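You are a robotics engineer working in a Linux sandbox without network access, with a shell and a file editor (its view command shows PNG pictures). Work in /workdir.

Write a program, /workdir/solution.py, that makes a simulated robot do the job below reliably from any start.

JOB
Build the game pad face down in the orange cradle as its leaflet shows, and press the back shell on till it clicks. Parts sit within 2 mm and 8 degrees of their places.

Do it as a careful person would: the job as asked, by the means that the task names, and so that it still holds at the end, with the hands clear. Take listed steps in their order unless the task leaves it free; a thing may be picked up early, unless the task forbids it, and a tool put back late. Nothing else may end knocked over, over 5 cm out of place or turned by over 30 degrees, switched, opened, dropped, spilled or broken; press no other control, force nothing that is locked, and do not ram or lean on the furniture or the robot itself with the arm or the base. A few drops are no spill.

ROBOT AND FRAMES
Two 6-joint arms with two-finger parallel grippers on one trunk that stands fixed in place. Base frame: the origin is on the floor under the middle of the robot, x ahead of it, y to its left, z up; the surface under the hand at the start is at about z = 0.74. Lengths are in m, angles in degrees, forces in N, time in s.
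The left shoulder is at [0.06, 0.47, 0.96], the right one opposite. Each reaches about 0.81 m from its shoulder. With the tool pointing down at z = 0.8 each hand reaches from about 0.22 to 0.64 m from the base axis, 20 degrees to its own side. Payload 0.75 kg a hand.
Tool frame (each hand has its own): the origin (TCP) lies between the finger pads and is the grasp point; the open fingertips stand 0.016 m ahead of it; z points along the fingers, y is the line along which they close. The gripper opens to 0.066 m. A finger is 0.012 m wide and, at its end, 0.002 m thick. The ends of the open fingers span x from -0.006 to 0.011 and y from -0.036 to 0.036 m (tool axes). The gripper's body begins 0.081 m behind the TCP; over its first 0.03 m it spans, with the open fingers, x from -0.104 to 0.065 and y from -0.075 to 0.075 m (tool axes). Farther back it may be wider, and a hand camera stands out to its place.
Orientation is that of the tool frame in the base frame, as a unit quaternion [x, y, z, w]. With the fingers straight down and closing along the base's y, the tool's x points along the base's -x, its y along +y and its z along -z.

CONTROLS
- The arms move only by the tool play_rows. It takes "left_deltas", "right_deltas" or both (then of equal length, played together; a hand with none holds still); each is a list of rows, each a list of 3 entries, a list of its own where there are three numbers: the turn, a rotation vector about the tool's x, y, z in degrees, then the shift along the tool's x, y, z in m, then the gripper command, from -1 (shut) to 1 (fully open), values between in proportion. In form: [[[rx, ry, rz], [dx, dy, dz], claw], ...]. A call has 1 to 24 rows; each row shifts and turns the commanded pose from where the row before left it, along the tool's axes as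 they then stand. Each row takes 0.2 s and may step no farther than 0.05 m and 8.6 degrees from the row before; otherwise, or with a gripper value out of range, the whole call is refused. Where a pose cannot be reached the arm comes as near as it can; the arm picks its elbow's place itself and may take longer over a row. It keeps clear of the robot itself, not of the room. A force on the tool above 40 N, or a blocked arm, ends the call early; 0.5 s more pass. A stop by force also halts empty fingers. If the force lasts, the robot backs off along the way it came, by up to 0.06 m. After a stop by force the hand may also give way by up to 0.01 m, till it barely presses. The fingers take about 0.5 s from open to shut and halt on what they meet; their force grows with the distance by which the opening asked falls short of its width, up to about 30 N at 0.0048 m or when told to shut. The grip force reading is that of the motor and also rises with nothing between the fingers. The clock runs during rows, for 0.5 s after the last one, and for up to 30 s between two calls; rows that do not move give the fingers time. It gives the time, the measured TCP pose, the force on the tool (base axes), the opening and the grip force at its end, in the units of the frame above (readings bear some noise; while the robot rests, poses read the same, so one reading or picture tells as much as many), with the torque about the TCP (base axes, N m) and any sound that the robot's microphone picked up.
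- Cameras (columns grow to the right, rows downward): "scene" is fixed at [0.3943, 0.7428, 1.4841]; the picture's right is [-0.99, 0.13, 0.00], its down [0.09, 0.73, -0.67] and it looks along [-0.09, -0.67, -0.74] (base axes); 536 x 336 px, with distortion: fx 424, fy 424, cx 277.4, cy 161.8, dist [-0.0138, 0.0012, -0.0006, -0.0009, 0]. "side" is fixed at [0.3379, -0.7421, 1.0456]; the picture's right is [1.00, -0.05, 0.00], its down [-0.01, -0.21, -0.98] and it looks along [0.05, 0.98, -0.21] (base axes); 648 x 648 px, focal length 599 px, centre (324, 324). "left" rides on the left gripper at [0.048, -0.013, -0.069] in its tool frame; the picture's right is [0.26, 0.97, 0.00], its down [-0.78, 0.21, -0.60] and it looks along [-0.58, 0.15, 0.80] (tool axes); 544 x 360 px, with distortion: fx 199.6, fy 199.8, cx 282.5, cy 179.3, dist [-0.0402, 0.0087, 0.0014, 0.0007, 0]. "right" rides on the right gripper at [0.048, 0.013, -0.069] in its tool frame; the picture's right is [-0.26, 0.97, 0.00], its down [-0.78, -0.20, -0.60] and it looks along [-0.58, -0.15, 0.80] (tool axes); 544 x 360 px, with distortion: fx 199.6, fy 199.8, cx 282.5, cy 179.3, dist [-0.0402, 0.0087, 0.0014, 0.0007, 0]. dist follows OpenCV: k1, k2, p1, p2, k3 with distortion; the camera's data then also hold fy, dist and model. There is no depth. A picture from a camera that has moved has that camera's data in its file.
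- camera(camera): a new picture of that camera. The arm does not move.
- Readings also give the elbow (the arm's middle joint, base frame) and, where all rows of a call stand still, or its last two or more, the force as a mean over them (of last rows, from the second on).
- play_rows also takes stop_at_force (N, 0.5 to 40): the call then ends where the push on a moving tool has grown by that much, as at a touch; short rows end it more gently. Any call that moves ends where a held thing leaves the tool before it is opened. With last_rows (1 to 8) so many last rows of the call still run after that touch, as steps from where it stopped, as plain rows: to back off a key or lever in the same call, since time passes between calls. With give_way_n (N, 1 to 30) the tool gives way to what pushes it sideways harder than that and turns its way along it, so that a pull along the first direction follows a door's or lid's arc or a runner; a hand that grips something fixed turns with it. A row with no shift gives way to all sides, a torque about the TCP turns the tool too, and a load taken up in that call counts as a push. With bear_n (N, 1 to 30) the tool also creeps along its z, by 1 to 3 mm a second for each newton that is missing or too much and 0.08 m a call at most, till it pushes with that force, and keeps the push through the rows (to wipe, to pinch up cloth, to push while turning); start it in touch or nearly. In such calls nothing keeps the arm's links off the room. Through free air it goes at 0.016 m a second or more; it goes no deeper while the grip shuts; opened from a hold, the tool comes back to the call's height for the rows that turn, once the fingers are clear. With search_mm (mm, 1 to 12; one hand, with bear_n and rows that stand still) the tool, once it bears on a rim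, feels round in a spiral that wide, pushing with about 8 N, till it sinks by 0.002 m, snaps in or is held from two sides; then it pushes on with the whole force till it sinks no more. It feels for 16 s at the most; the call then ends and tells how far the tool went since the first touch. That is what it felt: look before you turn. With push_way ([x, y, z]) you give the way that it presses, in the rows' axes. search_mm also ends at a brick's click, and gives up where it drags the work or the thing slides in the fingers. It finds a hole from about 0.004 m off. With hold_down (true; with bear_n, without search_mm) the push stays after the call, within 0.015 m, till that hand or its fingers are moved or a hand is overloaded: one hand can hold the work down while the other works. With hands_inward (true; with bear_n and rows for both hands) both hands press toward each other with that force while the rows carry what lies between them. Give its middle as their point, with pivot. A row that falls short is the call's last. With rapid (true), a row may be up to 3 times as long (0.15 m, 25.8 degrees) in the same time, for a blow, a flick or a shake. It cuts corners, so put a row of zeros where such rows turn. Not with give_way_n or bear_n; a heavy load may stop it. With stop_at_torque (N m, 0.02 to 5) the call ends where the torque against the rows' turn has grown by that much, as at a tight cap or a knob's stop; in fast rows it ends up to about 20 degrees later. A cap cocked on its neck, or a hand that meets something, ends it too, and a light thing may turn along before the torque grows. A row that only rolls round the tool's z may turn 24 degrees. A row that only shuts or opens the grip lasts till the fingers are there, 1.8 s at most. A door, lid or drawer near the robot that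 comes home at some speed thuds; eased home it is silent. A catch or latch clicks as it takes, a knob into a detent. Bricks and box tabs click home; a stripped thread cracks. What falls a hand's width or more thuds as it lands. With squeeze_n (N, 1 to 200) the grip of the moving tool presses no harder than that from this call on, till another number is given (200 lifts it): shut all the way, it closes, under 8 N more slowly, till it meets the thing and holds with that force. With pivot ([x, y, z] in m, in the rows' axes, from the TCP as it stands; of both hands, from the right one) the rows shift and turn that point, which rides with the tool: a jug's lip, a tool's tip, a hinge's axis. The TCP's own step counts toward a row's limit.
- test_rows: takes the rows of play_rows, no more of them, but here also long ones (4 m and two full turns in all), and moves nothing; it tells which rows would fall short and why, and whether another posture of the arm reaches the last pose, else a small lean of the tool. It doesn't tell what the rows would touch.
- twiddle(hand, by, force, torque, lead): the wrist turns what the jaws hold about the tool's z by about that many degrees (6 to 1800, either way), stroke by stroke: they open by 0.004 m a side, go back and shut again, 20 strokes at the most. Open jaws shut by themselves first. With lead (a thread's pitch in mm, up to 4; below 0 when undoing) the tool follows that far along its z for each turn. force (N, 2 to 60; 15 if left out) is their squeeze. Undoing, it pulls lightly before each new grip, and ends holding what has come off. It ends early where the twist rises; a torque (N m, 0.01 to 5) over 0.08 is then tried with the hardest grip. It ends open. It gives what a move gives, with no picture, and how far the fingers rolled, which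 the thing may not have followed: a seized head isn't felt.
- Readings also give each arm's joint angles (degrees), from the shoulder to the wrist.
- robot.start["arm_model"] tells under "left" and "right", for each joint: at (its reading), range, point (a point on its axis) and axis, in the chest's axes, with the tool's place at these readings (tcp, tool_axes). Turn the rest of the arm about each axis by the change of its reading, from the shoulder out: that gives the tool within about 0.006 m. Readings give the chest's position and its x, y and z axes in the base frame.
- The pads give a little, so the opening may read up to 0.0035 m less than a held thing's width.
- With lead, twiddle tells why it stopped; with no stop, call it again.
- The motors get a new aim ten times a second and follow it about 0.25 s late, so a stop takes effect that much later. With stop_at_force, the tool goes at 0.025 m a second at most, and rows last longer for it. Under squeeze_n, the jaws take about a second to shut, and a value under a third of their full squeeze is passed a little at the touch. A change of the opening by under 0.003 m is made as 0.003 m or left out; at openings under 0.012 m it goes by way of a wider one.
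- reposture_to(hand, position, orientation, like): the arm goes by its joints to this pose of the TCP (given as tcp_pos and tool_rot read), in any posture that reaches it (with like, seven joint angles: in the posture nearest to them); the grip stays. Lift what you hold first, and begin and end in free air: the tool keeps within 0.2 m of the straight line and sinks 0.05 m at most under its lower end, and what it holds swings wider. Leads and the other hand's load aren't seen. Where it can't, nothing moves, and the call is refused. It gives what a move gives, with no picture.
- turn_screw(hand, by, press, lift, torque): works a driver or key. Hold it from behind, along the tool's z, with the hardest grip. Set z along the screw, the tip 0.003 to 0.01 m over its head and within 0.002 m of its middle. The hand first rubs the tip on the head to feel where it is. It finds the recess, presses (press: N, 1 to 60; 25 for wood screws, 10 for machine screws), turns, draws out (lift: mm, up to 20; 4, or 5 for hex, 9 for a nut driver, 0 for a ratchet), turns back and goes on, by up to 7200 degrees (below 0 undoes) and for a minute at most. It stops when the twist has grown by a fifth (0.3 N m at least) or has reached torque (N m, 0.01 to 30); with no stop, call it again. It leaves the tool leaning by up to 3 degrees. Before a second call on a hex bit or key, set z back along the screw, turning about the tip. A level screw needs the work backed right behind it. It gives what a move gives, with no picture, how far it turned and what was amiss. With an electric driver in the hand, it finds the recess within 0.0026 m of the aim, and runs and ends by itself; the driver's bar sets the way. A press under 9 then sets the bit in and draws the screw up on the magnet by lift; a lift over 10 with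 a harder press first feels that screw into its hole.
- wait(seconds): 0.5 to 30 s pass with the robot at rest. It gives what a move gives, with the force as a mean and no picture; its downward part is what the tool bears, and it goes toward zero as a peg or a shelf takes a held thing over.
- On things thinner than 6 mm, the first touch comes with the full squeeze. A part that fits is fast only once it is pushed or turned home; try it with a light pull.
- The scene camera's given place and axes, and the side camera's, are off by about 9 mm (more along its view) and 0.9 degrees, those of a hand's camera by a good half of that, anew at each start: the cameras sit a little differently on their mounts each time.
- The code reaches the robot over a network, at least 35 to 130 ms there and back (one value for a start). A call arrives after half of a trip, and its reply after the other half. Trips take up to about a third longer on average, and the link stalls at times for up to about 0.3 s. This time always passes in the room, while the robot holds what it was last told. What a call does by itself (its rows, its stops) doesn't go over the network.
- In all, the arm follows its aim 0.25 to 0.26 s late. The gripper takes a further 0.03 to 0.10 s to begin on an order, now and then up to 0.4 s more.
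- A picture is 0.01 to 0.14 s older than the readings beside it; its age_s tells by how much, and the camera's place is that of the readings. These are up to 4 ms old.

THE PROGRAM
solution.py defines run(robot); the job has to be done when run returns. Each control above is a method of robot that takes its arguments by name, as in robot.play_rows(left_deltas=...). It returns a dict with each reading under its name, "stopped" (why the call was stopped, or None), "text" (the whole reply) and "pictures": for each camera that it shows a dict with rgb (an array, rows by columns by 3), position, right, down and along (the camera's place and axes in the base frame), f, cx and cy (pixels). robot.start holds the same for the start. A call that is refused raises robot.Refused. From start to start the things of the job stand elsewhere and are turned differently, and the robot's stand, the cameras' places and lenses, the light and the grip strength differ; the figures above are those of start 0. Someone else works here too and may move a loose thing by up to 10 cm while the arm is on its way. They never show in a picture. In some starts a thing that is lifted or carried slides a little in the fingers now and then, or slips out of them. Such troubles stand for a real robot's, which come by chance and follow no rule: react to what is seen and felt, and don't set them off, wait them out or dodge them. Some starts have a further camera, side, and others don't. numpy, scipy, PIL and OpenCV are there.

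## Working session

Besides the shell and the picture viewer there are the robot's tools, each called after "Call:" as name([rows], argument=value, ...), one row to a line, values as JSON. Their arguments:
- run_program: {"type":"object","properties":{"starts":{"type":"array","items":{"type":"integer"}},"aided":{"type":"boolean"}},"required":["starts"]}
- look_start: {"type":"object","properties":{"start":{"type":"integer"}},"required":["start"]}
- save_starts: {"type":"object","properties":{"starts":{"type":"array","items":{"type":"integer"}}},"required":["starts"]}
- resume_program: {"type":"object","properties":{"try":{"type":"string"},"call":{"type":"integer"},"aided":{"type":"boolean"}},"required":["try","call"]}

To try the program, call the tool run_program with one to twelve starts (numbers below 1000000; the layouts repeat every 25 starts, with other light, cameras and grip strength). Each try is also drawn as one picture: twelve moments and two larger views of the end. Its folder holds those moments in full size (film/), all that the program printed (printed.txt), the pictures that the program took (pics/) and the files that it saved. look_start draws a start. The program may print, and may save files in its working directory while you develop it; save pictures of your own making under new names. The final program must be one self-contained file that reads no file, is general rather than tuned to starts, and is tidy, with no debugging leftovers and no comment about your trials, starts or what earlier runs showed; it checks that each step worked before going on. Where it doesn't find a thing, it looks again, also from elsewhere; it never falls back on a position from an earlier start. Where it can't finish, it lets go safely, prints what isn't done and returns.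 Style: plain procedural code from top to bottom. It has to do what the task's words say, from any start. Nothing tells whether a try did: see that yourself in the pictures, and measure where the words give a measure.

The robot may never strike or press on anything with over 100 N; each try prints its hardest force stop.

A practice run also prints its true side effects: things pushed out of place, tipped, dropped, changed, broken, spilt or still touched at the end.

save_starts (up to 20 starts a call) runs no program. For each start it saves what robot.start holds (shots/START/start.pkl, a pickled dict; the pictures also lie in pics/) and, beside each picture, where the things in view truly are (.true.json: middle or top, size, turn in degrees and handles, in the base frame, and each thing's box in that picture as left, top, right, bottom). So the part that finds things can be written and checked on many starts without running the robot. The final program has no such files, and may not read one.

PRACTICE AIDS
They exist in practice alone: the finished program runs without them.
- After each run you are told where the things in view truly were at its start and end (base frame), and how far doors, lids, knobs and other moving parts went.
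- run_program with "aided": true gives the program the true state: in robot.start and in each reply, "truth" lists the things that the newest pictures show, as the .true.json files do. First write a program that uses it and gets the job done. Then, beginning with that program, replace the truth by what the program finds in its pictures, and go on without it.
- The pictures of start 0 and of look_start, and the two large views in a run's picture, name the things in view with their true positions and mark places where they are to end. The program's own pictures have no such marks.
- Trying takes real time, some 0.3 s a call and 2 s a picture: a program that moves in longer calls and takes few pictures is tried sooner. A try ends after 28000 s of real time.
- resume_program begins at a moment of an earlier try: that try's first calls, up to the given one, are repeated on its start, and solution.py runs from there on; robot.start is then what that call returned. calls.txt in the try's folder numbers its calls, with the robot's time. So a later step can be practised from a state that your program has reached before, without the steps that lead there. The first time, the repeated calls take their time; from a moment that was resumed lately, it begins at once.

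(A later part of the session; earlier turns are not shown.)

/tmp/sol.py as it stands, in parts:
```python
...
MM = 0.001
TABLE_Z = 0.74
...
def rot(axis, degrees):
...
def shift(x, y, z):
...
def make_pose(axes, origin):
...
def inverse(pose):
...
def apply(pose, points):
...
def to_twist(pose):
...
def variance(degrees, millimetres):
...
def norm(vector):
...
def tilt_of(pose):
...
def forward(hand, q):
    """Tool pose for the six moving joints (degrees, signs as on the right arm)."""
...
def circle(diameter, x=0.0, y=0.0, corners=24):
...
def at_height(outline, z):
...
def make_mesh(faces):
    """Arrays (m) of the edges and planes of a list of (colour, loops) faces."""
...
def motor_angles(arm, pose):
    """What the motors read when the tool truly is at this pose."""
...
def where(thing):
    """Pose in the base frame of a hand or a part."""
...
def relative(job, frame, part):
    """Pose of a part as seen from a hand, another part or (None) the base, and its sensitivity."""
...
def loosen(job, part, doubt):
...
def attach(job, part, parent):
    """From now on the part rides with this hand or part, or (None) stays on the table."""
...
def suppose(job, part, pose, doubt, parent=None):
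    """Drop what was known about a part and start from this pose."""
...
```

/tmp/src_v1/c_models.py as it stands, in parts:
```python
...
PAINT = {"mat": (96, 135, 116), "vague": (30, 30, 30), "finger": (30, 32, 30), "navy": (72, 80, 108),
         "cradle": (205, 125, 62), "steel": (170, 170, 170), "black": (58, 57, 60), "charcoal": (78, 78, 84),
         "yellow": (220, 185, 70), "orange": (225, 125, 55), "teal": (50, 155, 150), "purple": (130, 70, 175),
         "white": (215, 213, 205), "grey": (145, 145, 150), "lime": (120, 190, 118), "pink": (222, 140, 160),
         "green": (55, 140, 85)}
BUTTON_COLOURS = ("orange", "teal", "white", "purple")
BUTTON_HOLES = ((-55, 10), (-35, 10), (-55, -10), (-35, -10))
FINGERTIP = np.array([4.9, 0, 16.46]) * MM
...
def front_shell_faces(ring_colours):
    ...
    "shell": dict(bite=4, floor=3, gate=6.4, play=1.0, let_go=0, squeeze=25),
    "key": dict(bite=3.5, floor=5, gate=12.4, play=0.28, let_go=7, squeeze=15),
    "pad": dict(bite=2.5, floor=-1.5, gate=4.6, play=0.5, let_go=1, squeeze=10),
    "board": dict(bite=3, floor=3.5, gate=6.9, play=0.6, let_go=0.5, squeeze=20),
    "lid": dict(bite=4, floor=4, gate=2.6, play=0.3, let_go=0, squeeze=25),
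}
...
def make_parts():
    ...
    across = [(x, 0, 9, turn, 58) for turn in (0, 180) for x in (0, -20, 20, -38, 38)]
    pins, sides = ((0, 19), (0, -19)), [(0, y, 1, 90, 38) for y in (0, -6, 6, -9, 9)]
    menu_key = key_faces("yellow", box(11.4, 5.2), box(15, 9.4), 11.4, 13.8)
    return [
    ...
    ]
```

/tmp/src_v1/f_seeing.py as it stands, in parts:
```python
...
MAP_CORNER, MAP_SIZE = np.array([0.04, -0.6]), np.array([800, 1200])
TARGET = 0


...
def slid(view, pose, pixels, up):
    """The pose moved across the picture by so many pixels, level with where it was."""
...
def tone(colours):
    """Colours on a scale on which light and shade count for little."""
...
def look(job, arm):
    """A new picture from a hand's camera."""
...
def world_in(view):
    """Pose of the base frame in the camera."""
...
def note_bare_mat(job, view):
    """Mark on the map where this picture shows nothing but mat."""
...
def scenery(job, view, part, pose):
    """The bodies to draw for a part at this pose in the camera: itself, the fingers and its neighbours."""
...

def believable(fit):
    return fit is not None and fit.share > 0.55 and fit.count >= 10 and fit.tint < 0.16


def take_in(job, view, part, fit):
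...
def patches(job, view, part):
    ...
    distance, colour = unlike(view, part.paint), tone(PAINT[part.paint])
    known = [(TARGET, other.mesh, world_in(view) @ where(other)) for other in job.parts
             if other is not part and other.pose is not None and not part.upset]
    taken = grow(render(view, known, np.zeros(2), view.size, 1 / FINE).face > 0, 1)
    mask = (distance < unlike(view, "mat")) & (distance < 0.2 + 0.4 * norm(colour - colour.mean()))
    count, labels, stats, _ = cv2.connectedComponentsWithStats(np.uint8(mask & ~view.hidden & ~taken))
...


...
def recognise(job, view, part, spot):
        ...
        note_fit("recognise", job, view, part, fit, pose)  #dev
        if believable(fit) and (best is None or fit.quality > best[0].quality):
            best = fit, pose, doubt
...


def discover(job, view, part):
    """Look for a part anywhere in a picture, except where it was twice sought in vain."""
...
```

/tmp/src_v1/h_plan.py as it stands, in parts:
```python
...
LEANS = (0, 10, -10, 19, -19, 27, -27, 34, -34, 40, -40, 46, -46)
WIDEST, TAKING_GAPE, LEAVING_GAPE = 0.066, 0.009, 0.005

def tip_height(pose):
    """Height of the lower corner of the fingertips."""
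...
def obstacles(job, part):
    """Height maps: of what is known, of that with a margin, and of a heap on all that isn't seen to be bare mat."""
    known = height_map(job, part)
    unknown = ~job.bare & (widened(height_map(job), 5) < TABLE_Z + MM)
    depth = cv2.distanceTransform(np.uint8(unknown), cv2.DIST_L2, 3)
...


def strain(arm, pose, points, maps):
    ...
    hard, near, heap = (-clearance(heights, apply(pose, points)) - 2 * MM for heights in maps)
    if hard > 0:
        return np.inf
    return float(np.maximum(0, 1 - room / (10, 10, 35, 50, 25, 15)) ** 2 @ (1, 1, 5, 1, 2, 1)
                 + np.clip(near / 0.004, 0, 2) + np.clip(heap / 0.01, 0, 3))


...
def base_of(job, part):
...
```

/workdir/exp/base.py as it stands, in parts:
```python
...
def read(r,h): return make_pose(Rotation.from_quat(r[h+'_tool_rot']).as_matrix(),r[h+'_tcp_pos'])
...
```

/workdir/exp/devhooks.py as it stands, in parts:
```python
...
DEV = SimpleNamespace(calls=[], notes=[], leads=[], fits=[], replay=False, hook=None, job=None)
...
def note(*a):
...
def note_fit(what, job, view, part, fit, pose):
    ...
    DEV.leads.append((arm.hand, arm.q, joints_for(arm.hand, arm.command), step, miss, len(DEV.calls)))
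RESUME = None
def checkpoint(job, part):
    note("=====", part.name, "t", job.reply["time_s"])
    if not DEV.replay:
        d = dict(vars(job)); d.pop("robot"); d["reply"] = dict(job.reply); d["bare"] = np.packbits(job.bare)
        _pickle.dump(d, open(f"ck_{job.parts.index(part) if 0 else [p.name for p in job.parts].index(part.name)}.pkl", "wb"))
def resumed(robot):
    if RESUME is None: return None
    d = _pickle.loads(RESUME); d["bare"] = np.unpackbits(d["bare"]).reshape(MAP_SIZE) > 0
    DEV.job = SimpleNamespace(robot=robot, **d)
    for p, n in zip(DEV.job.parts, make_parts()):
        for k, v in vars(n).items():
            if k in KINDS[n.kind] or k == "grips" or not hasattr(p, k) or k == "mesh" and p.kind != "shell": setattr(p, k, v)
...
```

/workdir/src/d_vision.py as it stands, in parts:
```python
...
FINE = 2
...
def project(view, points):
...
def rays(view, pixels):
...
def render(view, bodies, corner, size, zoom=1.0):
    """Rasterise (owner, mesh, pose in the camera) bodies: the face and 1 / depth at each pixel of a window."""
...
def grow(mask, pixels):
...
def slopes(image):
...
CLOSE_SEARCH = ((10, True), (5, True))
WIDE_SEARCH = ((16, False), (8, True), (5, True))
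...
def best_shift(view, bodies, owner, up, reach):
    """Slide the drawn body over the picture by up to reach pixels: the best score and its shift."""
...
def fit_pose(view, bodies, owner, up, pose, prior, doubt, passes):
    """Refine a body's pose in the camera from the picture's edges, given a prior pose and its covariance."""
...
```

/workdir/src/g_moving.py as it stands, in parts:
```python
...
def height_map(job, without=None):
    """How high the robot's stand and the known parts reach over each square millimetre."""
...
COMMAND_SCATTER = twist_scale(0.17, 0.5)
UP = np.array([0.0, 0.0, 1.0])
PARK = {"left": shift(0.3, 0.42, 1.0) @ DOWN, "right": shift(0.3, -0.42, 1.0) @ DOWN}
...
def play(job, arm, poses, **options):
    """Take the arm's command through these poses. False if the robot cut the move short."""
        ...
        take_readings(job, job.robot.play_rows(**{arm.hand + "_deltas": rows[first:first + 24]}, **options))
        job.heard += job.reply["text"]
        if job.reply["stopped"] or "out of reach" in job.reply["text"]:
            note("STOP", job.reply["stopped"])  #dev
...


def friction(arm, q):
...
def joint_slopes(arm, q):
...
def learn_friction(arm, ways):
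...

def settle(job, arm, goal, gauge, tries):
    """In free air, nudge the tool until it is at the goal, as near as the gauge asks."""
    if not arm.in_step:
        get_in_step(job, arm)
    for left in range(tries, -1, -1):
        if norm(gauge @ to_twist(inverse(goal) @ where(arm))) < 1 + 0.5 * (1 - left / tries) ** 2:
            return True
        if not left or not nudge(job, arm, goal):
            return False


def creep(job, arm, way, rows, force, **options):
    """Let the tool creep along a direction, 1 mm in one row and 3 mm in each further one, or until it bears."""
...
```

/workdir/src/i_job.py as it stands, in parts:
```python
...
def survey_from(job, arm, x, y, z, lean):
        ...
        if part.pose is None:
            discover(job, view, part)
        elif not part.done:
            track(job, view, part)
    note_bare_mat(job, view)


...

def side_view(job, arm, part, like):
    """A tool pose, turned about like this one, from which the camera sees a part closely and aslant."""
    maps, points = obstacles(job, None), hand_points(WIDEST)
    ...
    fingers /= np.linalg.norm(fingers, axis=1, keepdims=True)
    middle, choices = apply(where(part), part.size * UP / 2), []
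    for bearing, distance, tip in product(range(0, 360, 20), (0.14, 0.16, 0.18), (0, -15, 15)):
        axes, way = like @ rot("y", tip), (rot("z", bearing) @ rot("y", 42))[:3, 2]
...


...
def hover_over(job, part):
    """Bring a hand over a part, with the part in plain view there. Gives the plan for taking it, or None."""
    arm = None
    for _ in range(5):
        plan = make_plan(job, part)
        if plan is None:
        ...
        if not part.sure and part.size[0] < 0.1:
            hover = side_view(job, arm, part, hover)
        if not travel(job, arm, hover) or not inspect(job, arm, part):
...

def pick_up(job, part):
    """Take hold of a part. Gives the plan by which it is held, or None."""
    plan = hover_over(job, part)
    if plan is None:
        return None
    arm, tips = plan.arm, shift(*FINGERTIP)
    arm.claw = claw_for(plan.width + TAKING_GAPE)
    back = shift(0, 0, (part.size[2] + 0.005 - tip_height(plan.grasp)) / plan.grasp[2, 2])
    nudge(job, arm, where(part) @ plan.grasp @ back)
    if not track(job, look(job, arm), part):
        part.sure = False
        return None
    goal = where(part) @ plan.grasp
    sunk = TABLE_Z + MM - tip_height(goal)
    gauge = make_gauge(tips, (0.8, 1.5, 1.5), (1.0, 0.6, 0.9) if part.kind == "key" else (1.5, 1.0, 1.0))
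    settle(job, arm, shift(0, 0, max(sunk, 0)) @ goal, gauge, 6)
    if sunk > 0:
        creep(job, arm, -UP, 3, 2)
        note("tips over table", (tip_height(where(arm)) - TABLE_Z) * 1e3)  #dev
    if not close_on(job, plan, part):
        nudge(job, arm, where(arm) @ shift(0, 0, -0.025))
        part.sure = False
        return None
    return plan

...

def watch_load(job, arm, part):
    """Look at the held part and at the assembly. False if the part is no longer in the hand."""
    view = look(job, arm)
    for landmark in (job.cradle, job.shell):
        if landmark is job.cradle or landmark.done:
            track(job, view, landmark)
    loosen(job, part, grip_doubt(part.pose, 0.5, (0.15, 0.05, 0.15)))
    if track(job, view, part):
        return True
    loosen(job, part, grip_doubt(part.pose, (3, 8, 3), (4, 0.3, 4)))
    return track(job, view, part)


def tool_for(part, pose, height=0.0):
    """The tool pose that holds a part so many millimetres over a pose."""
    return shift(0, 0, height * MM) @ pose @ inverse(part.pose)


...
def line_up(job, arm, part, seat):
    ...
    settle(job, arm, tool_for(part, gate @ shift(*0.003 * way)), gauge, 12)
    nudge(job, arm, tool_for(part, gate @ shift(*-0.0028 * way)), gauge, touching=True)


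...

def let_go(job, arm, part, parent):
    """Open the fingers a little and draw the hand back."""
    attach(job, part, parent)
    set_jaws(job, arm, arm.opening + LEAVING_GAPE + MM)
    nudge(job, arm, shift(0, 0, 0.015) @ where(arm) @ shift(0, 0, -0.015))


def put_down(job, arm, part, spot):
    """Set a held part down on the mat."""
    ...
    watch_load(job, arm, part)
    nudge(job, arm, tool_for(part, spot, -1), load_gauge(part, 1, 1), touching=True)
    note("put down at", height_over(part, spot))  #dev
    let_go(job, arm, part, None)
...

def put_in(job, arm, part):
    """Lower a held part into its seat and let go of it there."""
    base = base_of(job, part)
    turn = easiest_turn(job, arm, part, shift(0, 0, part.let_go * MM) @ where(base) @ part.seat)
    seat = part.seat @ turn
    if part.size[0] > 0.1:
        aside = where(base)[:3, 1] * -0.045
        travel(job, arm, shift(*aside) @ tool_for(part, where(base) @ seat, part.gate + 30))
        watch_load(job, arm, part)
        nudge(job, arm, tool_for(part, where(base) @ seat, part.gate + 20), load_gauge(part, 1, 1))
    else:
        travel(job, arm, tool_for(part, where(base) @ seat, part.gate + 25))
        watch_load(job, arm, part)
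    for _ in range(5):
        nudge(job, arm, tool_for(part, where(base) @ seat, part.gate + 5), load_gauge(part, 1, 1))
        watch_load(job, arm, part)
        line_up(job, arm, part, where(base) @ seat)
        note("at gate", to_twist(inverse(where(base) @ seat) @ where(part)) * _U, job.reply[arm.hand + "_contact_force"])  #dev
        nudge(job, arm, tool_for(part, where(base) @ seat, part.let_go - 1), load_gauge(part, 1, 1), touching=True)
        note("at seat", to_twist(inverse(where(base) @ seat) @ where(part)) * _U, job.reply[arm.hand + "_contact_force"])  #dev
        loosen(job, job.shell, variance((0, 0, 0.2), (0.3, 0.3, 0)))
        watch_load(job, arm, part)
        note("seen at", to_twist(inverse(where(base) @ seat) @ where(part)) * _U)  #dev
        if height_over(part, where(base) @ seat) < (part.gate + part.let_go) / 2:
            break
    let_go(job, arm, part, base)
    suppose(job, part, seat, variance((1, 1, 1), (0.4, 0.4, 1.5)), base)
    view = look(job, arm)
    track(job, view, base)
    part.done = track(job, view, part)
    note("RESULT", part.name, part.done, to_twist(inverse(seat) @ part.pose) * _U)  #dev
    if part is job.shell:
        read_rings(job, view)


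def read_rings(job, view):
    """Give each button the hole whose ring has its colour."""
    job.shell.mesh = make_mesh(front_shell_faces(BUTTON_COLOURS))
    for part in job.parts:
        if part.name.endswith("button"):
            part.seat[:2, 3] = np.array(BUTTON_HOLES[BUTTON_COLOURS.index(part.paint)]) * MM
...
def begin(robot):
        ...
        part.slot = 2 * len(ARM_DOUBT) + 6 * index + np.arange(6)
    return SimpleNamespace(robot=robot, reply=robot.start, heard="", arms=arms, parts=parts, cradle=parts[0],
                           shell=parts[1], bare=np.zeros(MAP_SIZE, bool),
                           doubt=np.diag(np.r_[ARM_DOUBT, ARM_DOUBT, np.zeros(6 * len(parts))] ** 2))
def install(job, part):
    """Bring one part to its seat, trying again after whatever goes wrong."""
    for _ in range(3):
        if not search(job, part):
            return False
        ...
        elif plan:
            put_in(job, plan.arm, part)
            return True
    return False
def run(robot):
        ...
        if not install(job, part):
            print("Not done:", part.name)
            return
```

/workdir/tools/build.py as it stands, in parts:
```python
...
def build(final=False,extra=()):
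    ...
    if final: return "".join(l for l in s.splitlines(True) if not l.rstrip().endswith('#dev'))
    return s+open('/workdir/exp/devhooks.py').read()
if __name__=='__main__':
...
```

```bash
cd /workdir && export OMP_NUM_THREADS=1 OPENBLAS_NUM_THREADS=1 && python - <<'E'
def sub(path, *pairs):
    s=open(path).read()
    for a,b in pairs:
        assert a in s, (path,a)
        s=s.replace(a,b)
    open(path,'w').write(s)
def swap(path, first, nxt, new):
    s=open(path).read();a=s.index(first);b=s.index(nxt,a+1) if nxt else len(s)
    open(path,'w').write(s[:a]+new+s[b:])
open('tools/ed.py','w').write('''def sub(path, *pairs):
    path='/workdir/'+path;s=open(path).read()
    for a,b in zip(pairs[::2],pairs[1::2]):
        assert a in s, (path,a)
        s=s.replace(a,b)
    open(path,'w').write(s)
def put(path, name, new):
    "replace the top-level function of that name"
    import re
    path='/workdir/'+path;s=open(path).read();a=s.index('\\ndef '+name+'(')+1;m=re.compile(r'\\n\\n\\n(?=\\S)').search(s,a);b=m.end() if m else len(s)
    open(path,'w').write(s[:a]+(new.strip('\\n')+'\\n\\n\\n' if new else '')+s[b:])
''')
E
python - <<'E'
exec(open('/workdir/tools/ed.py').read())
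F='src/f_seeing.py'
put(F,'note_bare_mat','''
def on_map(view, mask, height):
    """Which cells of the map, taken at this height over the table, lie in a mask of the picture."""
    pose = world_in(view) @ shift(*MAP_CORNER, TABLE_Z + height)
    lens = np.array([[view.focal, 0, view.centre[0]], [0, view.focal, view.centre[1]], [0, 0, FINE]])
    to_picture = lens @ np.c_[pose[:3, 1] * MM, pose[:3, 0] * MM, pose[:3, 3]]
    steep = rays(view, FINE * np.indices(mask.shape)[::-1].transpose(1, 2, 0)) @ pose[:3, 2] < -0.45
    return cv2.warpPerspective(np.uint8(mask & steep), to_picture, tuple(MAP_SIZE[::-1]),
                               flags=cv2.WARP_INVERSE_MAP | cv2.INTER_NEAREST) > 0


def covered_by(view, parts):
    """The pixels that show these parts, as far as their places are known."""
    bodies = [(TARGET, part.mesh, world_in(view) @ where(part)) for part in parts if part.pose is not None]
    return grow(render(view, bodies, np.zeros(2), view.size, 1 / FINE).face > 0, 1)


def note_stumps(job, view):
    """Mark on the map the rests and holders that a close picture shows."""
    strange = (view.tones[..., 1] - view.tones[..., 0] < 0.09) & ~view.hidden & ~grow(covered_by(view, job.parts), 1)
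    job.stumps |= on_map(view, strange, STUMP_HEIGHT - MM)
    job.stumps &= ~on_map(view, view.mat, MM)
    job.bare |= on_map(view, view.mat, 0)
''')
sub(F,"TARGET = 0\n","STUMP_HEIGHT = 0.008\nTARGET = 0\n",
'''    known = [(TARGET, other.mesh, world_in(view) @ where(other)) for other in job.parts
             if other is not part and other.pose is not None and not part.upset]
    taken = grow(render(view, known, np.zeros(2), view.size, 1 / FINE).face > 0, 1)
''','''    taken = covered_by(view, [other for other in job.parts if other is not part and not part.upset])
''',
"if believable(fit) and (best","if believable(fit, 0.6 if part.kind == \"board\" else 0.68) and (best")
put(F,'believable','''
def believable(fit, share):
    return fit is not None and fit.share > share and fit.count >= 10 and fit.tint < 0.06
''')
put(F,'track','''
def track(job, view, part, share=0.62):
    """Fit a part near where it is expected, and correct the filter by it. False if it isn't seen there."""
    pose, matrix = relative(job, view.arm, part)
    pose, up = view.arm.eye @ pose, world_in(view)[:3, 2]
    if pose[2, 3] < 0.02:
        return False
    doubt = 4 * matrix @ job.doubt @ matrix.T + variance(0.5, 0.5)
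    bodies = scenery(job, view, part, pose)
    reach = np.clip(np.sqrt(np.trace(doubt[3:, 3:])) * view.focal / pose[2, 3], 8, 80)
    fit = fit_pose(view, bodies, TARGET, up, pose, pose, doubt, CLOSE_SEARCH) if reach < 14 else None
    if not believable(fit, 0.78):
        guess = slid(view, pose, best_shift(view, bodies, TARGET, up, reach)[1], up)
        wide = fit_pose(view, bodies, TARGET, up, guess, pose, doubt, WIDE_SEARCH)
        fit = max(filter(None, (fit, wide)), key=lambda fit: fit.quality, default=None)
    note_fit("track", job, view, part, fit, pose)  #dev
    if not believable(fit, share):
        return False
    surprise = to_twist(inverse(pose) @ fit.pose)
    if surprise @ np.linalg.solve(doubt, surprise) > 12:
        return False
    take_in(job, view, part, fit)
    return True
''')
H='src/h_plan.py'
sub(H,"0.066, 0.009, 0.005","0.066, 0.008, 0.004",
'''    known = height_map(job, part)
''','''    stumps = cv2.morphologyEx(np.uint8(job.stumps), cv2.MORPH_OPEN, np.ones((3, 3), np.uint8))
    known = np.maximum(height_map(job, part), np.float32(TABLE_Z + STUMP_HEIGHT * stumps))
''',
'''    if hard > 0:
        return np.inf
''','''    if hard > 0.01:
        return np.inf
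''',
"+ np.clip(near / 0.004, 0, 2) + np.clip(heap / 0.01, 0, 3))","+ (hard > 0) * (12 + 3 * hard / MM) + np.clip(near / 0.004, 0, 2) + np.clip(heap / 0.01, 0, 3))")
sub('src/c_models.py','''    pins, sides = ((0, 19), (0, -19)), [(0, y, 1, 90, 38) for y in (0, -6, 6, -9, 9)]
''','''    pins = (0, 19), (0, -19)
    sides = [(0, y, 1, 90, 38) for y in (0, -6, 6, -10, 10)] + [(x, 0, 1, 0, 46) for x in (0, -8, 8)]
''','play=0.28, let_go=7, squeeze=15','play=0.5, let_go=6.5, squeeze=30','play=0.5, let_go=1,','play=0.7, let_go=1,','play=0.6, let_go=0.5','play=0.7, let_go=0.5','play=0.3, let_go=0','play=0.5, let_go=0')
G='src/g_moving.py'
put(G,'nudge','''
def nudge(job, arm, goal, touching=False):
    """One short, straight move. Gives how far (mm) the fingertips have stayed above the goal."""
    wanted = motor_angles(arm, goal)
    slopes, (slack, band), step = joint_slopes(arm, wanted), friction(arm, wanted), wanted - arm.q
    length = max(norm(slopes[3:] @ step) / 0.012, np.degrees(norm(slopes[:3] @ step)) / 4)
    shares = np.sin(np.linspace(0, np.pi / 2, int(1.5 * length) + 2)) if length > 0.25 else [1]
    ways = np.tanh(1.5 * step / np.linalg.norm(np.linalg.inv(slopes) * COMMAND_SCATTER, axis=1))
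    play(job, arm, [forward(arm.hand, wanted + slack + ways * band + (share - 1) * step) for share in shares])
    short = (apply(where(arm), FINGERTIP) - apply(goal, FINGERTIP))[2] / MM
    if arm.in_step and not touching and short < 2:
        learn_friction(arm, ways)
    note("  nudge", step, "miss", (apply(where(arm), FINGERTIP) - apply(goal, FINGERTIP)) * 1e3)  #dev
    return short
''')
put(G,'settle','''
def settle(job, arm, goal, gauge, tries):
    """Nudge the tool until it is at the goal, as near as the gauge asks. False if something holds it up."""
    held_up = 0
    for done in range(tries):
        if norm(gauge @ to_twist(inverse(goal) @ where(arm))) < 1 + 0.5 * done / tries:
            break
        held_up = held_up + 1 if nudge(job, arm, goal) > 2.5 else 0
        if held_up == 2 or not arm.in_step:
            return False
    return True
''')
put(G,'creep','')
sub(G,"""        job.heard += job.reply["text"]
""","")
J='src/i_job.py'
sub(J,"    note_bare_mat(job, view)\n","    job.bare |= on_map(view, view.mat, 0)\n",
"def side_view(job, arm, part, like):","def side_view(job, arm, middle, like):",
"sees a part closely","sees a point closely",
"    middle, choices = apply(where(part), part.size * UP / 2), []\n","    choices = []\n",
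"hover = side_view(job, arm, part, hover)","hover = side_view(job, arm, apply(where(part), part.size * UP / 2), hover)",
'''        discover(job, view, part)
    return part.pose is not None
''','''        discover(job, view, part)
    note_stumps(job, view)
    return part.pose is not None
''',
"    arm = None\n    for _ in range(5):","    arm, job.stumps[:] = None, False\n    for _ in range(6):",
'heard="", ','',"bare=np.zeros(MAP_SIZE, bool),","bare=np.zeros(MAP_SIZE, bool), stumps=np.zeros(MAP_SIZE, bool),")
put(J,'pick_up','''
def pick_up(job, part):
    """Take hold of a part. Gives the plan by which it is held, or None."""
    plan = hover_over(job, part)
    if plan is None:
        return None
    arm = plan.arm
    arm.claw = claw_for(plan.width + TAKING_GAPE)
    back = shift(0, 0, (max(part.size[2], STUMP_HEIGHT) + 0.004 - tip_height(plan.grasp)) / plan.grasp[2, 2])
    nudge(job, arm, where(part) @ plan.grasp @ back)
    if track(job, look(job, arm), part):
        goal = where(part) @ plan.grasp
        sunk = TABLE_Z + 0.003 - tip_height(goal)
        gauge = make_gauge(shift(*FINGERTIP), (0.8, 1.5, 1.5), (1.0, 0.8, 1.0) if part.kind == "key" else 1.3)
        if settle(job, arm, shift(0, 0, max(sunk, 0)) @ goal, gauge, 5):
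            if sunk > 0:
                nudge(job, arm, goal, touching=True)
                note("tips over table", (tip_height(where(arm)) - TABLE_Z) * 1e3, "part", height_over(part, shift(0, 0, TABLE_Z)), tilt_of(where(part)))  #dev
            if close_on(job, plan, part):
                return plan
    nudge(job, arm, where(part) @ plan.grasp @ shift(0, 0, -0.03))
    part.sure = False
    return None
''')
put(J,'watch_load','''
def watch_load(job, arm, part):
    """Look at the assembly and at how the held part sits in the fingers. False if it is no longer between them."""
    if arm.opening < 0.004:
        return False
    view = look(job, arm)
    for landmark in (job.cradle, job.shell):
        if landmark is job.cradle or landmark.done:
            track(job, view, landmark)
    loosen(job, part, grip_doubt(part.pose, (0.5, 1, 0.5), (0.15, 0.05, 0.15)))
    if not track(job, view, part):
        slip = grip_doubt(part.pose, (2, 6, 2), (3, 0.2, 3))
        loosen(job, part, slip)
        if not track(job, view, part, 0.75):
            loosen(job, part, -slip)
    return True
''')
put(J,'line_up','''
def feed_in(job, arm, part, seat):
    """Line a held part up over its guides and lower it lightly, again and again until it enters them."""
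    base = base_of(job, part)
    for attempt in range(14):
        nudge(job, arm, tool_for(part, where(base) @ seat, part.gate + 6))
        if attempt % 2 == 0 and not watch_load(job, arm, part):
            return False
        wander = max(attempt - 3, 0) ** 0.5 * 0.4 * MM * rot("z", 137 * attempt)[:3, 0]
        aim = shift(*wander) @ where(base) @ seat
        settle(job, arm, tool_for(part, aim, part.gate + 2.5), load_gauge(part, 1.3 * part.play, 2), 3)
        note("at gate", to_twist(inverse(where(base) @ seat) @ where(part)) * _U, truth_of(part))  #dev
        nudge(job, arm, tool_for(part, aim, part.gate - 3.5), touching=True)
        if -2.5 < height_over(part, aim) - part.gate < -1:
            nudge(job, arm, tool_for(part, aim, part.gate - 5), touching=True)
        note("   peck", to_twist(inverse(where(base) @ seat) @ where(part)) * _U, job.reply[arm.hand + "_contact_force"])  #dev
        loosen(job, job.shell, variance((0, 0, 0.1), (0.2, 0.2, 0)))
        if height_over(part, aim) < part.gate - min(2.5, 0.6 * part.gate):
            return True
    return False
''')
sub(J,"load_gauge(part, 1, 1), touching=True)\n    note(\"put down","touching=True)\n    note(\"put down")
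put(J,'let_go','''
def let_go(job, arm, part, parent):
    """Open the fingers a little and draw the hand back."""
    attach(job, part, parent)
    set_jaws(job, arm, arm.opening + LEAVING_GAPE + MM)
    nudge(job, arm, shift(0, 0, 0.015) @ where(arm) @ shift(0, 0, -0.015))
    set_jaws(job, arm, WIDEST)
''')
put(J,'put_in','''
def put_in(job, arm, part):
    """Lower a held part into its seat and let go of it there."""
    base = base_of(job, part)
    turn = easiest_turn(job, arm, part, shift(0, 0, part.let_go * MM) @ where(base) @ part.seat)
    seat = part.seat @ turn
    if part.size[0] > 0.1:
        aside = where(base)[:3, 1] * -0.045
        travel(job, arm, shift(*aside) @ tool_for(part, where(base) @ seat, part.gate + 30))
        watch_load(job, arm, part)
        nudge(job, arm, tool_for(part, where(base) @ seat, part.gate + 20))
    else:
        travel(job, arm, tool_for(part, where(base) @ seat, part.gate + 22))
        watch_load(job, arm, part)
    if feed_in(job, arm, part, seat):
        nudge(job, arm, tool_for(part, where(base) @ seat, part.let_go - 1.5), touching=True)
        note("at seat", to_twist(inverse(where(base) @ seat) @ where(part)) * _U, job.reply[arm.hand + "_contact_force"])  #dev
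    let_go(job, arm, part, base)
    suppose(job, part, seat, variance((1, 1, 1), (0.4, 0.4, 1.5)), base)
    view = look(job, arm)
    track(job, view, base)
    part.done = track(job, view, part)
    note("RESULT", part.name, part.done, to_twist(inverse(seat) @ part.pose) * _U, truth_of(part))  #dev
    if part is job.shell:
        read_rings(job, arm)
    if part.kind == "lid":
        press_home(job, arm, part)


def press_home(job, arm, lid):
    """Press on the back shell with the shut fingers until it clicks."""
    hand = where(arm)
    for end in (-1, 1):  #dev
        travel(job, arm, side_view(job, arm, apply(where(lid), (0.06 * end, 0, 0)), hand))  #dev
        view = look(job, arm)  #dev
        track(job, view, job.cradle), track(job, view, job.shell), track(job, view, lid)  #dev
        note("LID", to_twist(inverse(lid.seat) @ lid.pose) * _U)  #dev
    arm.claw = -1.0
    for x in (0, -0.05, 0.05):
        touch = make_pose(hand[:3, :3], apply(where(lid), (x, 0, lid.size[2]))) @ shift(*-FINGERTIP)
        travel(job, arm, shift(0, 0, 0.02) @ touch)
        nudge(job, arm, touch, touching=True)
        for force in (8, 15, 22, 30):
            play(job, arm, [arm.command] * 8, bear_n=force, push_way=(-touch[2, :3]).tolist())
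            note("PRESS", x, force, job.reply[arm.hand + "_contact_force"], (where(arm) - touch)[:3, 3] * 1e3, truth_of(lid))  #dev
        arm.in_step = False
''')
put(J,'read_rings','''
def read_rings(job, arm):
    """Give each button the hole whose ring has its colour."""
    travel(job, arm, side_view(job, arm, apply(where(job.shell), (-0.045, 0, 0.009)), where(arm)))
    view = look(job, arm)
    track(job, view, job.shell)
    misfit = []
    for hole in BUTTON_HOLES:
        pixels = project(view, apply(world_in(view) @ where(job.shell), at_height(circle(14.8, *hole), 9.1) * MM))
        colour = np.median(cv2.remap(view.image, np.float32([pixels]), None, cv2.INTER_LINEAR)[0], axis=0)
        misfit.append({paint: norm(tone(colour) - tone(PAINT[paint])) ** 2 for paint in BUTTON_COLOURS})
    order = min(permutations(BUTTON_COLOURS), key=lambda order: sum(ring[paint] for ring, paint in zip(misfit, order)))
    note("RINGS", order, np.array([list(ring.values()) for ring in misfit]).round(2).tolist())  #dev
    job.shell.mesh = make_mesh(front_shell_faces(order))
    for part in job.parts:
        if part.name.endswith("button"):
            part.seat[:2, 3] = np.array(BUTTON_HOLES[order.index(part.paint)]) * MM
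''')
sub(J,"    for _ in range(3):\n        if not search","    for _ in range(5):\n        if not search",
'''            print("Not done:", part.name)
            return''','''            print("Not done:", part.name)
            break
    for arm in job.arms:
        travel(job, arm, PARK[arm.hand])''',
"            put_in(job, plan.arm, part)\n            return True","            put_in(job, plan.arm, part)\n            return part.done or true_done(part)")
sub('exp/devhooks.py',"RESUME = None\n",'''RESUME = None
def _truth(part):
    n = {'circuit board': 'pad circuit board'}.get(part.name, 'menu key' if 'menu key' in part.name else 'pad button' if part.name.endswith('button') else part.name)
    T = [t for t in (DEV.calls[-1][2].get('truth') or []) if t['name'] == n] if DEV.calls and not isinstance(DEV.calls[-1][2], str) else []
    return min(T, key=lambda t: norm(t['centre'] - where(part)[:3, 3])) if T and part.pose is not None else None
def truth_of(part):
    t = _truth(part)
    return f"TRUE {[round(x * 1e3) for x in t['centre']]} y{t['yaw']:.0f} t{t['tilt']}" if t else ""
def true_done(part):
    t = _truth(part)
    return bool(t) and t['foot_top_z'][0] < .7535 + (part.seat[2, 3] if part.kind != 'shell' else 0) and t['tilt'] < 8 and t['foot_top_z'][0] > .745
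''')
E
python tools/build.py
```

```text
1636 lines
```

Call:
run_program(starts=[10,1,7,4], aided=true)

```text
start 10: the program ran to its end; ended at 425 s after 341 calls; force stops 0; side effects: none; picture: runs/016_start10/film.png
truly, at the start (base frame, m): front shell middle [0.365, 0.121, 0.752], turned -84.0 degrees; direction key middle [0.503, 0.241, 0.747], turned 47.0 degrees; pad button middle [0.547, -0.167, 0.747], turned 11.0 degrees; pad button middle [0.473, 0.186, 0.747], turned 175.0 degrees; pad button middle [0.538, -0.095, 0.747], turned -76.0 degrees; pad button middle [0.499, -0.12, 0.747], turned -124.0 degrees; menu key middle [0.56, 0.156, 0.747], turned -169.0 degrees; menu key middle [0.403, 0.353, 0.747], turned 153.0 degrees; direction contact pad middle [0.335, 0.258, 0.742], turned -112.0 degrees; button contact pad middle [0.286, 0.165, 0.742], turned -85.0 degrees; menu contact pad middle [0.255, 0.057, 0.747], turned -93.0 degrees; pad circuit board middle [0.248, -0.063, 0.751], turned -88.0 degrees; back shell middle [0.358, -0.09, 0.748], turned 84.0 degrees; clock oscillator middle [0.415, -0.275, 0.751], turned -90.0 degrees; program chip middle [0.47, -0.275, 0.749], turned -90.0 degrees; relay middle [0.415, -0.34, 0.758], turned -90.0 degrees
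truly, at the end (base frame, m): front shell middle [0.463, 0.036, 0.763], turned -90.0 degrees; direction key middle [0.463, -0.009, 0.755], turned 0.0 degrees; pad button middle [0.473, 0.09, 0.755], turned 120.0 degrees; pad button middle [0.473, 0.071, 0.755], turned 179.0 degrees; pad button middle [0.453, 0.09, 0.755], turned -20.0 degrees; pad button middle [0.454, 0.072, 0.763], turned -160.0 degrees; menu key middle [0.452, 0.045, 0.755], turned -90.0 degrees; menu key middle [0.452, 0.026, 0.755], turned 90.0 degrees; direction contact pad middle [0.335, 0.258, 0.742], turned -112.0 degrees; button contact pad middle [0.286, 0.165, 0.742], turned -85.0 degrees; menu contact pad middle [0.255, 0.057, 0.747], turned -93.0 degrees; pad circuit board middle [0.248, -0.063, 0.751], turned -88.0 degrees; back shell middle [0.358, -0.09, 0.748], turned 84.0 degrees; memory module middle [0.36, -0.435, 0.757], turned -90.0 degrees; memory module middle [0.415, -0.435, 0.757], turned -90.0 degrees; relay middle [0.415, -0.34, 0.758], turned -90.0 degrees
Not done: purple button

start 1: the program ran to its end; ended at 208 s after 160 calls; force stops 0; side effects: none; picture: runs/016_start1/film.png
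truly, at the start (base frame, m): front shell middle [0.358, 0.082, 0.752], turned -96.0 degrees; direction key middle [0.479, 0.237, 0.747], turned -80.0 degrees; pad button middle [0.227, -0.079, 0.747], turned 67.0 degrees; pad button middle [0.455, 0.12, 0.747], turned -156.0 degrees; pad button middle [0.354, -0.24, 0.747], turned 46.0 degrees; pad button middle [0.513, -0.125, 0.747], turned -52.0 degrees; menu key middle [0.323, 0.219, 0.747], turned 103.0 degrees; menu key middle [0.557, 0.007, 0.747], turned 53.0 degrees; direction contact pad middle [0.263, 0.099, 0.75], turned -70.0 degrees; button contact pad middle [0.279, 0.027, 0.75], turned -87.0 degrees; menu contact pad middle [0.247, -0.031, 0.742], turned -111.0 degrees; pad circuit board middle [0.265, -0.186, 0.753], turned -73.0 degrees; back shell middle [0.358, -0.111, 0.748], turned 88.0 degrees; pink cloth middle [0.466, 0.383, 0.759], its own corners [[0.438, 0.345, 0.741], [0.393, 0.415, 0.76], [0.396, 0.358, 0.757], [0.597, 0.32, 0.757]], 23% lying open; leaflet middle [0.729, 0.019, 0.873], turned -77.0 degrees; clock oscillator middle [0.415, -0.375, 0.751], turned -90.0 degrees
truly, at the end (base frame, m): front shell middle [0.463, -0.065, 0.763], turned -90.0 degrees; direction key middle [0.466, -0.114, 0.767], turned 177.0 degrees; pad button middle [0.227, -0.079, 0.747], turned 67.0 degrees; pad button middle [0.455, 0.12, 0.747], turned -156.0 degrees; pad button middle [0.354, -0.24, 0.747], turned 46.0 degrees; pad button middle [0.513, -0.125, 0.747], turned -52.0 degrees; menu key middle [0.453, -0.075, 0.755], turned -90.0 degrees; menu key middle [0.453, -0.056, 0.755], turned 91.0 degrees; direction contact pad middle [0.263, 0.099, 0.75], turned -70.0 degrees; button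 contact pad middle [0.279, 0.027, 0.75], turned -87.0 degrees; menu contact pad middle [0.247, -0.031, 0.742], turned -111.0 degrees; pad circuit board middle [0.265, -0.186, 0.753], turned -73.0 degrees; back shell middle [0.358, -0.111, 0.748], turned 88.0 degrees; relay middle [0.415, -0.44, 0.758], turned -90.0 degrees; memory module middle [0.36, -0.535, 0.757], turned -90.0 degrees; clock oscillator middle [0.415, -0.375, 0.751], turned -90.0 degrees
Not done: direction key

start 7: the program ran to its end; ended at 428 s after 318 calls; force stops 0; side effects: none; picture: runs/016_start7/film.png
truly, at the start (base frame, m): front shell middle [0.351, 0.158, 0.752], turned 19.0 degrees; direction key middle [0.485, -0.361, 0.747], turned -176.0 degrees; pad button middle [0.209, -0.279, 0.747], turned 161.0 degrees; pad button middle [0.566, -0.163, 0.747], turned -123.0 degrees; pad button middle [0.311, -0.389, 0.747], turned -110.0 degrees; pad button middle [0.583, -0.205, 0.747], turned 19.0 degrees; menu key middle [0.463, 0.038, 0.747], turned 32.0 degrees; menu key middle [0.56, -0.11, 0.747], turned -171.0 degrees; direction contact pad middle [0.357, -0.013, 0.742], turned -128.0 degrees; button contact pad middle [0.359, -0.116, 0.742], turned -96.0 degrees; menu contact pad middle [0.261, -0.094, 0.748], turned -93.0 degrees; pad circuit board middle [0.258, -0.282, 0.753], turned -91.0 degrees; back shell middle [0.346, -0.256, 0.748], turned 94.0 degrees; clock oscillator middle [0.415, -0.475, 0.751], turned -90.0 degrees; program chip middle [0.47, -0.475, 0.749], turned -90.0 degrees; sound chip middle [0.525, -0.5, 0.749], turned -90.0 degrees
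truly, at the end (base frame, m): front shell middle [0.463, -0.165, 0.763], turned -90.0 degrees; direction key middle [0.462, -0.209, 0.755], turned -90.0 degrees; pad button middle [0.472, -0.11, 0.755], turned 99.0 degrees; pad button middle [0.473, -0.129, 0.755], turned -120.0 degrees; pad button middle [0.453, -0.109, 0.755], turned 14.0 degrees; pad button middle [0.453, -0.13, 0.755], turned 20.0 degrees; menu key middle [0.452, -0.174, 0.755], turned -90.0 degrees; menu key middle [0.452, -0.155, 0.755], turned 91.0 degrees; direction contact pad middle [0.357, -0.013, 0.742], turned -128.0 degrees; button contact pad middle [0.359, -0.116, 0.742], turned -96.0 degrees; menu contact pad middle [0.261, -0.094, 0.748], turned -93.0 degrees; pad circuit board middle [0.258, -0.282, 0.753], turned -91.0 degrees; back shell middle [0.346, -0.256, 0.748], turned 94.0 degrees; contact cleaner can middle [0.283, 0.515, 0.792], turned -90.0 degrees; grease pot middle [0.283, 0.577, 0.765], turned -90.0 degrees; clock oscillator middle [0.415, -0.475, 0.751], turned -90.0 degrees
Not done: menu contact pad

start 4: the program ran to its end; ended at 628 s after 450 calls; force stops 0; side effects: none; picture: runs/016_start4/film.png
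truly, at the start (base frame, m): front shell middle [0.443, 0.17, 0.752], turned -94.0 degrees; direction key middle [0.614, -0.145, 0.747], turned 80.0 degrees; pad button middle [0.557, -0.231, 0.747], turned -65.0 degrees; pad button middle [0.605, -0.05, 0.747], turned 147.0 degrees; pad button middle [0.39, -0.282, 0.747], turned -73.0 degrees; pad button middle [0.541, 0.094, 0.747], turned -74.0 degrees; menu key middle [0.279, 0.11, 0.747], turned -136.0 degrees; menu key middle [0.628, 0.13, 0.747], turned 43.0 degrees; direction contact pad middle [0.356, 0.125, 0.746], turned -73.0 degrees; button contact pad middle [0.326, 0.035, 0.75], turned -71.0 degrees; menu contact pad middle [0.418, -0.013, 0.742], turned -66.0 degrees; pad circuit board middle [0.305, -0.166, 0.753], turned -97.0 degrees; back shell middle [0.42, -0.14, 0.748], turned -79.0 degrees; clock oscillator middle [0.465, -0.375, 0.751], turned -90.0 degrees; pink cloth middle [0.516, 0.383, 0.759], its own corners [[0.488, 0.344, 0.741], [0.443, 0.415, 0.76], [0.446, 0.357, 0.757], [0.647, 0.319, 0.757]], 23% lying open; program chip middle [0.52, -0.375, 0.749], turned -90.0 degrees
truly, at the end (base frame, m): front shell middle [0.513, -0.065, 0.763], turned -90.0 degrees; direction key middle [0.512, -0.11, 0.755], turned 0.0 degrees; pad button middle [0.522, -0.01, 0.755], turned 37.0 degrees; pad button middle [0.523, -0.03, 0.755], turned 130.0 degrees; pad button middle [0.503, -0.01, 0.755], turned 109.0 degrees; pad button middle [0.503, -0.03, 0.755], turned -113.0 degrees; menu key middle [0.502, -0.075, 0.755], turned -90.0 degrees; menu key middle [0.502, -0.056, 0.755], turned 90.0 degrees; direction contact pad middle [0.513, -0.11, 0.765], turned -89.0 degrees; button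 contact pad middle [0.512, -0.02, 0.765], turned -90.0 degrees; menu contact pad middle [0.507, -0.065, 0.765], turned -90.0 degrees; pad circuit board middle [0.512, -0.065, 0.772], turned -90.0 degrees; back shell middle [0.513, -0.065, 0.774], turned -90.0 degrees; contact cleaner can middle [0.333, 0.615, 0.792], turned -90.0 degrees; memory module middle [0.41, -0.535, 0.757], turned -90.0 degrees; relay middle [0.465, -0.44, 0.758], turned -90.0 degrees
```

```bash
cd /workdir; tail -qn1 runs/016*/notes.txt; cat > tools/n.sh <<'E'
#!/bin/bash
# n.sh RUN_startS from to [grep -vE pattern]
awk -F'[][]' -v a=$2 -v b=$3 '$2>=a && $2<=b' /workdir/runs/$1/notes.txt | grep -vE "${4:-^$}" | tr -s ' ' | sed 's/\[ /[/g; s/ \]/]/g' | cut -c1-${5:-170}
E
chmod +x tools/n.sh; grep ===== runs/016_start4/notes.txt | tr '\n' ' '; tools/n.sh 016_start4 280 450 "nudge|track|recog|plan"
```

```text
[160] real 191.90 cpu 29.29
[341] real 410.10 cpu 48.20
[450] real 622.11 cpu 83.43
[318] real 407.21 cpu 61.12
[16] ===== front shell t 32.80 [51] ===== first menu key t 87.50 [90] ===== second menu key t 144.70 [115] ===== direction key t 173.40 [141] ===== orange button t 203.10 [194] ===== teal button t 260.40 [214] ===== white button t 283.90 [244] ===== purple button t 326.30 [268] ===== menu contact pad t 360.60 [317] ===== direction contact pad t 420.40 [354] ===== button contact pad t 485.30 [378] ===== circuit board t 514.80 [399] ===== back shell t 546.60 [284] at gate [0.01 0.24 -0.02 -0.49 -0.14 7.06] TRUE [508, -64, 771] y-90 t0
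[286] peck [0.24 0.11 0.07 -0.37 1.23 2.96] [-3.3, -4.4, 5.0]
[289] at gate [-0.09 0.01 -0.06 -0.03 -0.55 7.62] TRUE [507, -65, 772] y-90 t8
[290] peck [0.25 0.45 0.13 -1.97 0.44 3.77] [0.5, -0.4, 1.9]
[294] at gate [0.34 0.54 0.12 -1.41 0.84 9.97] TRUE [509, -63, 775] y-90 t8
[296] peck [0.34 0.43 0.1 -1.81 1.07 3.45] [-3.2, -3.4, 2.7]
[299] at gate [0.02 -0.03 0.02 -0.06 -0.11 8.28] TRUE [508, -64, 773] y-90 t8
[301] peck [0.36 0.28 0.31 -1.87 0.99 3.43] [-2.7, -1.6, 5.4]
[305] at gate [0.22 0.17 -0.23 -0.19 0.49 8.38] TRUE [507, -65, 775] y-90 t3
[307] peck [0.34 0.25 0.23 -1.73 1.26 2.39] [4.0, 4.1, 5.1]
[310] at gate [0.01 -0.09 0.09 1.11 1.15 10.03] TRUE [507, -66, 777] y-90 t0
[312] peck [0.23 -0.07 -0.02 0.36 0.96 1.32] [-6.1, -4.4, 3.3]
[313] at seat [0.23 -0.07 -0.02 0.46 0.86 1.32] [0.1, 0.8, 0.2]
[317] RESULT menu contact pad True [0.51 0.08 -1.11 -0.19 -0.04 0.97] TRUE [508, -65, 765] y-91 t1
[317] ===== direction contact pad t 420.40
[326] tips over table 2.47 part 5.34 10.27
[327] closed 36.30 of 38.00 force 8.70 [-3.5, 2.7, 0.9]
[330] put down at 3.81
[340] tips over table 0.21 part 0.09 0.01
[341] closed 36.30 of 38.00 force 9.40 [-0.5, -1.9, 1.5]
[348] at gate [0.26 0.22 0.01 -0.63 -0.05 5.65] TRUE [513, -111, 772] y-90 t2
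[349] peck [-0.09 -0.13 0.04 -0.4 -0.05 1.97] [2.0, 0.7, 0.6]
[350] at seat [0.13 0.1 0.02 -0.47 0.01 0.57] [-4.4, -3.7, 1.1]
[354] RESULT direction contact pad True [0.15 -0.03 0.33 -0.13 -0.09 1.17] TRUE [513, -111, 765] y-90 t0
[354] ===== button contact pad t 485.30
[366] closed 36.30 of 38.00 force 9.10 [2.4, 1.7, 2.7]
[372] at gate [0.11 -0.05 0.16 0.71 0.02 7.86] TRUE [513, -19, 773] y-90 t3
[373] peck [-0. 0.29 0.11 -0.65 0.18 1.94] [-1.9, -3.0, 3.1]
[374] at seat [0.12 0.16 0.01 -0.35 0.4 0.91] [-1.6, -2.7, 0.6]
[378] RESULT button contact pad True [-0.11 0.02 -0.13 0.19 0.31 1.03] TRUE [512, -20, 765] y-90 t0
[378] ===== circuit board t 514.80
[386] closed 27.10 of 27.80 force 18.90 [-0.8, -0.9, 0.6]
[393] at gate [-0.1 -0.09 -0.21 -0.09 -0.6 10.65] TRUE [512, -66, 783] y-90 t0
[394] peck [-0.1 0. -0.08 -0.42 -0.58 4.05] [-1.1, -2.9, 2.7]
[395] at seat [-0.21 -0.24 -0.01 -0.32 -0.09 0.25] [-5.1, -6.3, 3.3]
[399] RESULT circuit board True [0.67 -0.09 -0.07 0.26 -0.34 0.07] TRUE [512, -66, 772] y-90 t0
[399] ===== back shell t 546.60
[405] closed 57.10 of 58.00 force 23.10 [-3.1, -1.6, 1.6]
[413] at gate [-0.01 0.06 0.18 0.38 -0.08 5.43] TRUE [512, -65, 779] y-90 t0
[415] peck [0.01 0.06 0.02 -0.52 -0.74 0.62] [-4.7, -2.8, 4.0]
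[416] at seat [-0.09 -0.17 0.16 0.54 -0.96 0.66] [4.5, 2.1, 4.0]
[420] RESULT back shell True [0.34 0.07 0.04 0.14 -0.27 0.31] TRUE [513, -64, 775] y-90 t0
[422] LID [-0.35 -1.39 179.93 -0.66 0.92 0.94]
[424] LID [-0.44 -1.14 179.91 -0.72 0.89 0.62]
[427] PRESS 0 8 [-2.7, -3.2, 8.9] [0.18 1.04 2.44] TRUE [514, -64, 775] y-90 t0
[428] PRESS 0 15 [-4.4, -5.6, 15.3] [1.28 2.01 1.98] TRUE [514, -64, 775] y-90 t0
[429] TEXT play_rows heard: snap
[429] PRESS 0 22 [-8.2, -8.4, 22.2] [2.79 3.28 0.81] TRUE [513, -65, 774] y-90 t0
[430] PRESS 0 30 [-12.4, -11.9, 29.6] [5.59 5.92 0.6] TRUE [513, -64, 774] y-90 t0
[435] PRESS -0.05 8 [-7.0, -4.5, 10.3] [2.02 2.54 0.84] TRUE [513, -65, 774] y-90 t0
[436] PRESS -0.05 15 [-7.3, -6.2, 15.2] [3.52 3.61 0.66] TRUE [513, -65, 774] y-90 t0
[437] PRESS -0.05 22 [-14.4, -10.2, 22.5] [4.83 4.28 0.58] TRUE [513, -65, 774] y-90 t0
[438] PRESS -0.05 30 [-15.9, -11.6, 30.6] [8.41 7.12 0.46] TRUE [513, -65, 774] y-90 t0
[443] PRESS 0.05 8 [-1.2, -1.7, 10.7] [3.19 3.17 1.51] TRUE [513, -65, 774] y-90 t0
[444] PRESS 0.05 15 [-3.9, -4.2, 16.3] [4.77 4.95 1.46] TRUE [513, -65, 774] y-90 t0
[445] PRESS 0.05 22 [-10.8, -10.1, 22.1] [5.97 6.02 1.19] TRUE [513, -65, 774] y-90 t0
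[446] STOP None
[446] PRESS 0.05 30 [-7.3, -8.2, 27.7] [9.56 9.24 0.8] TRUE [513, -64, 774] y-90 t0
[450] real 622.11 cpu 83.43
```

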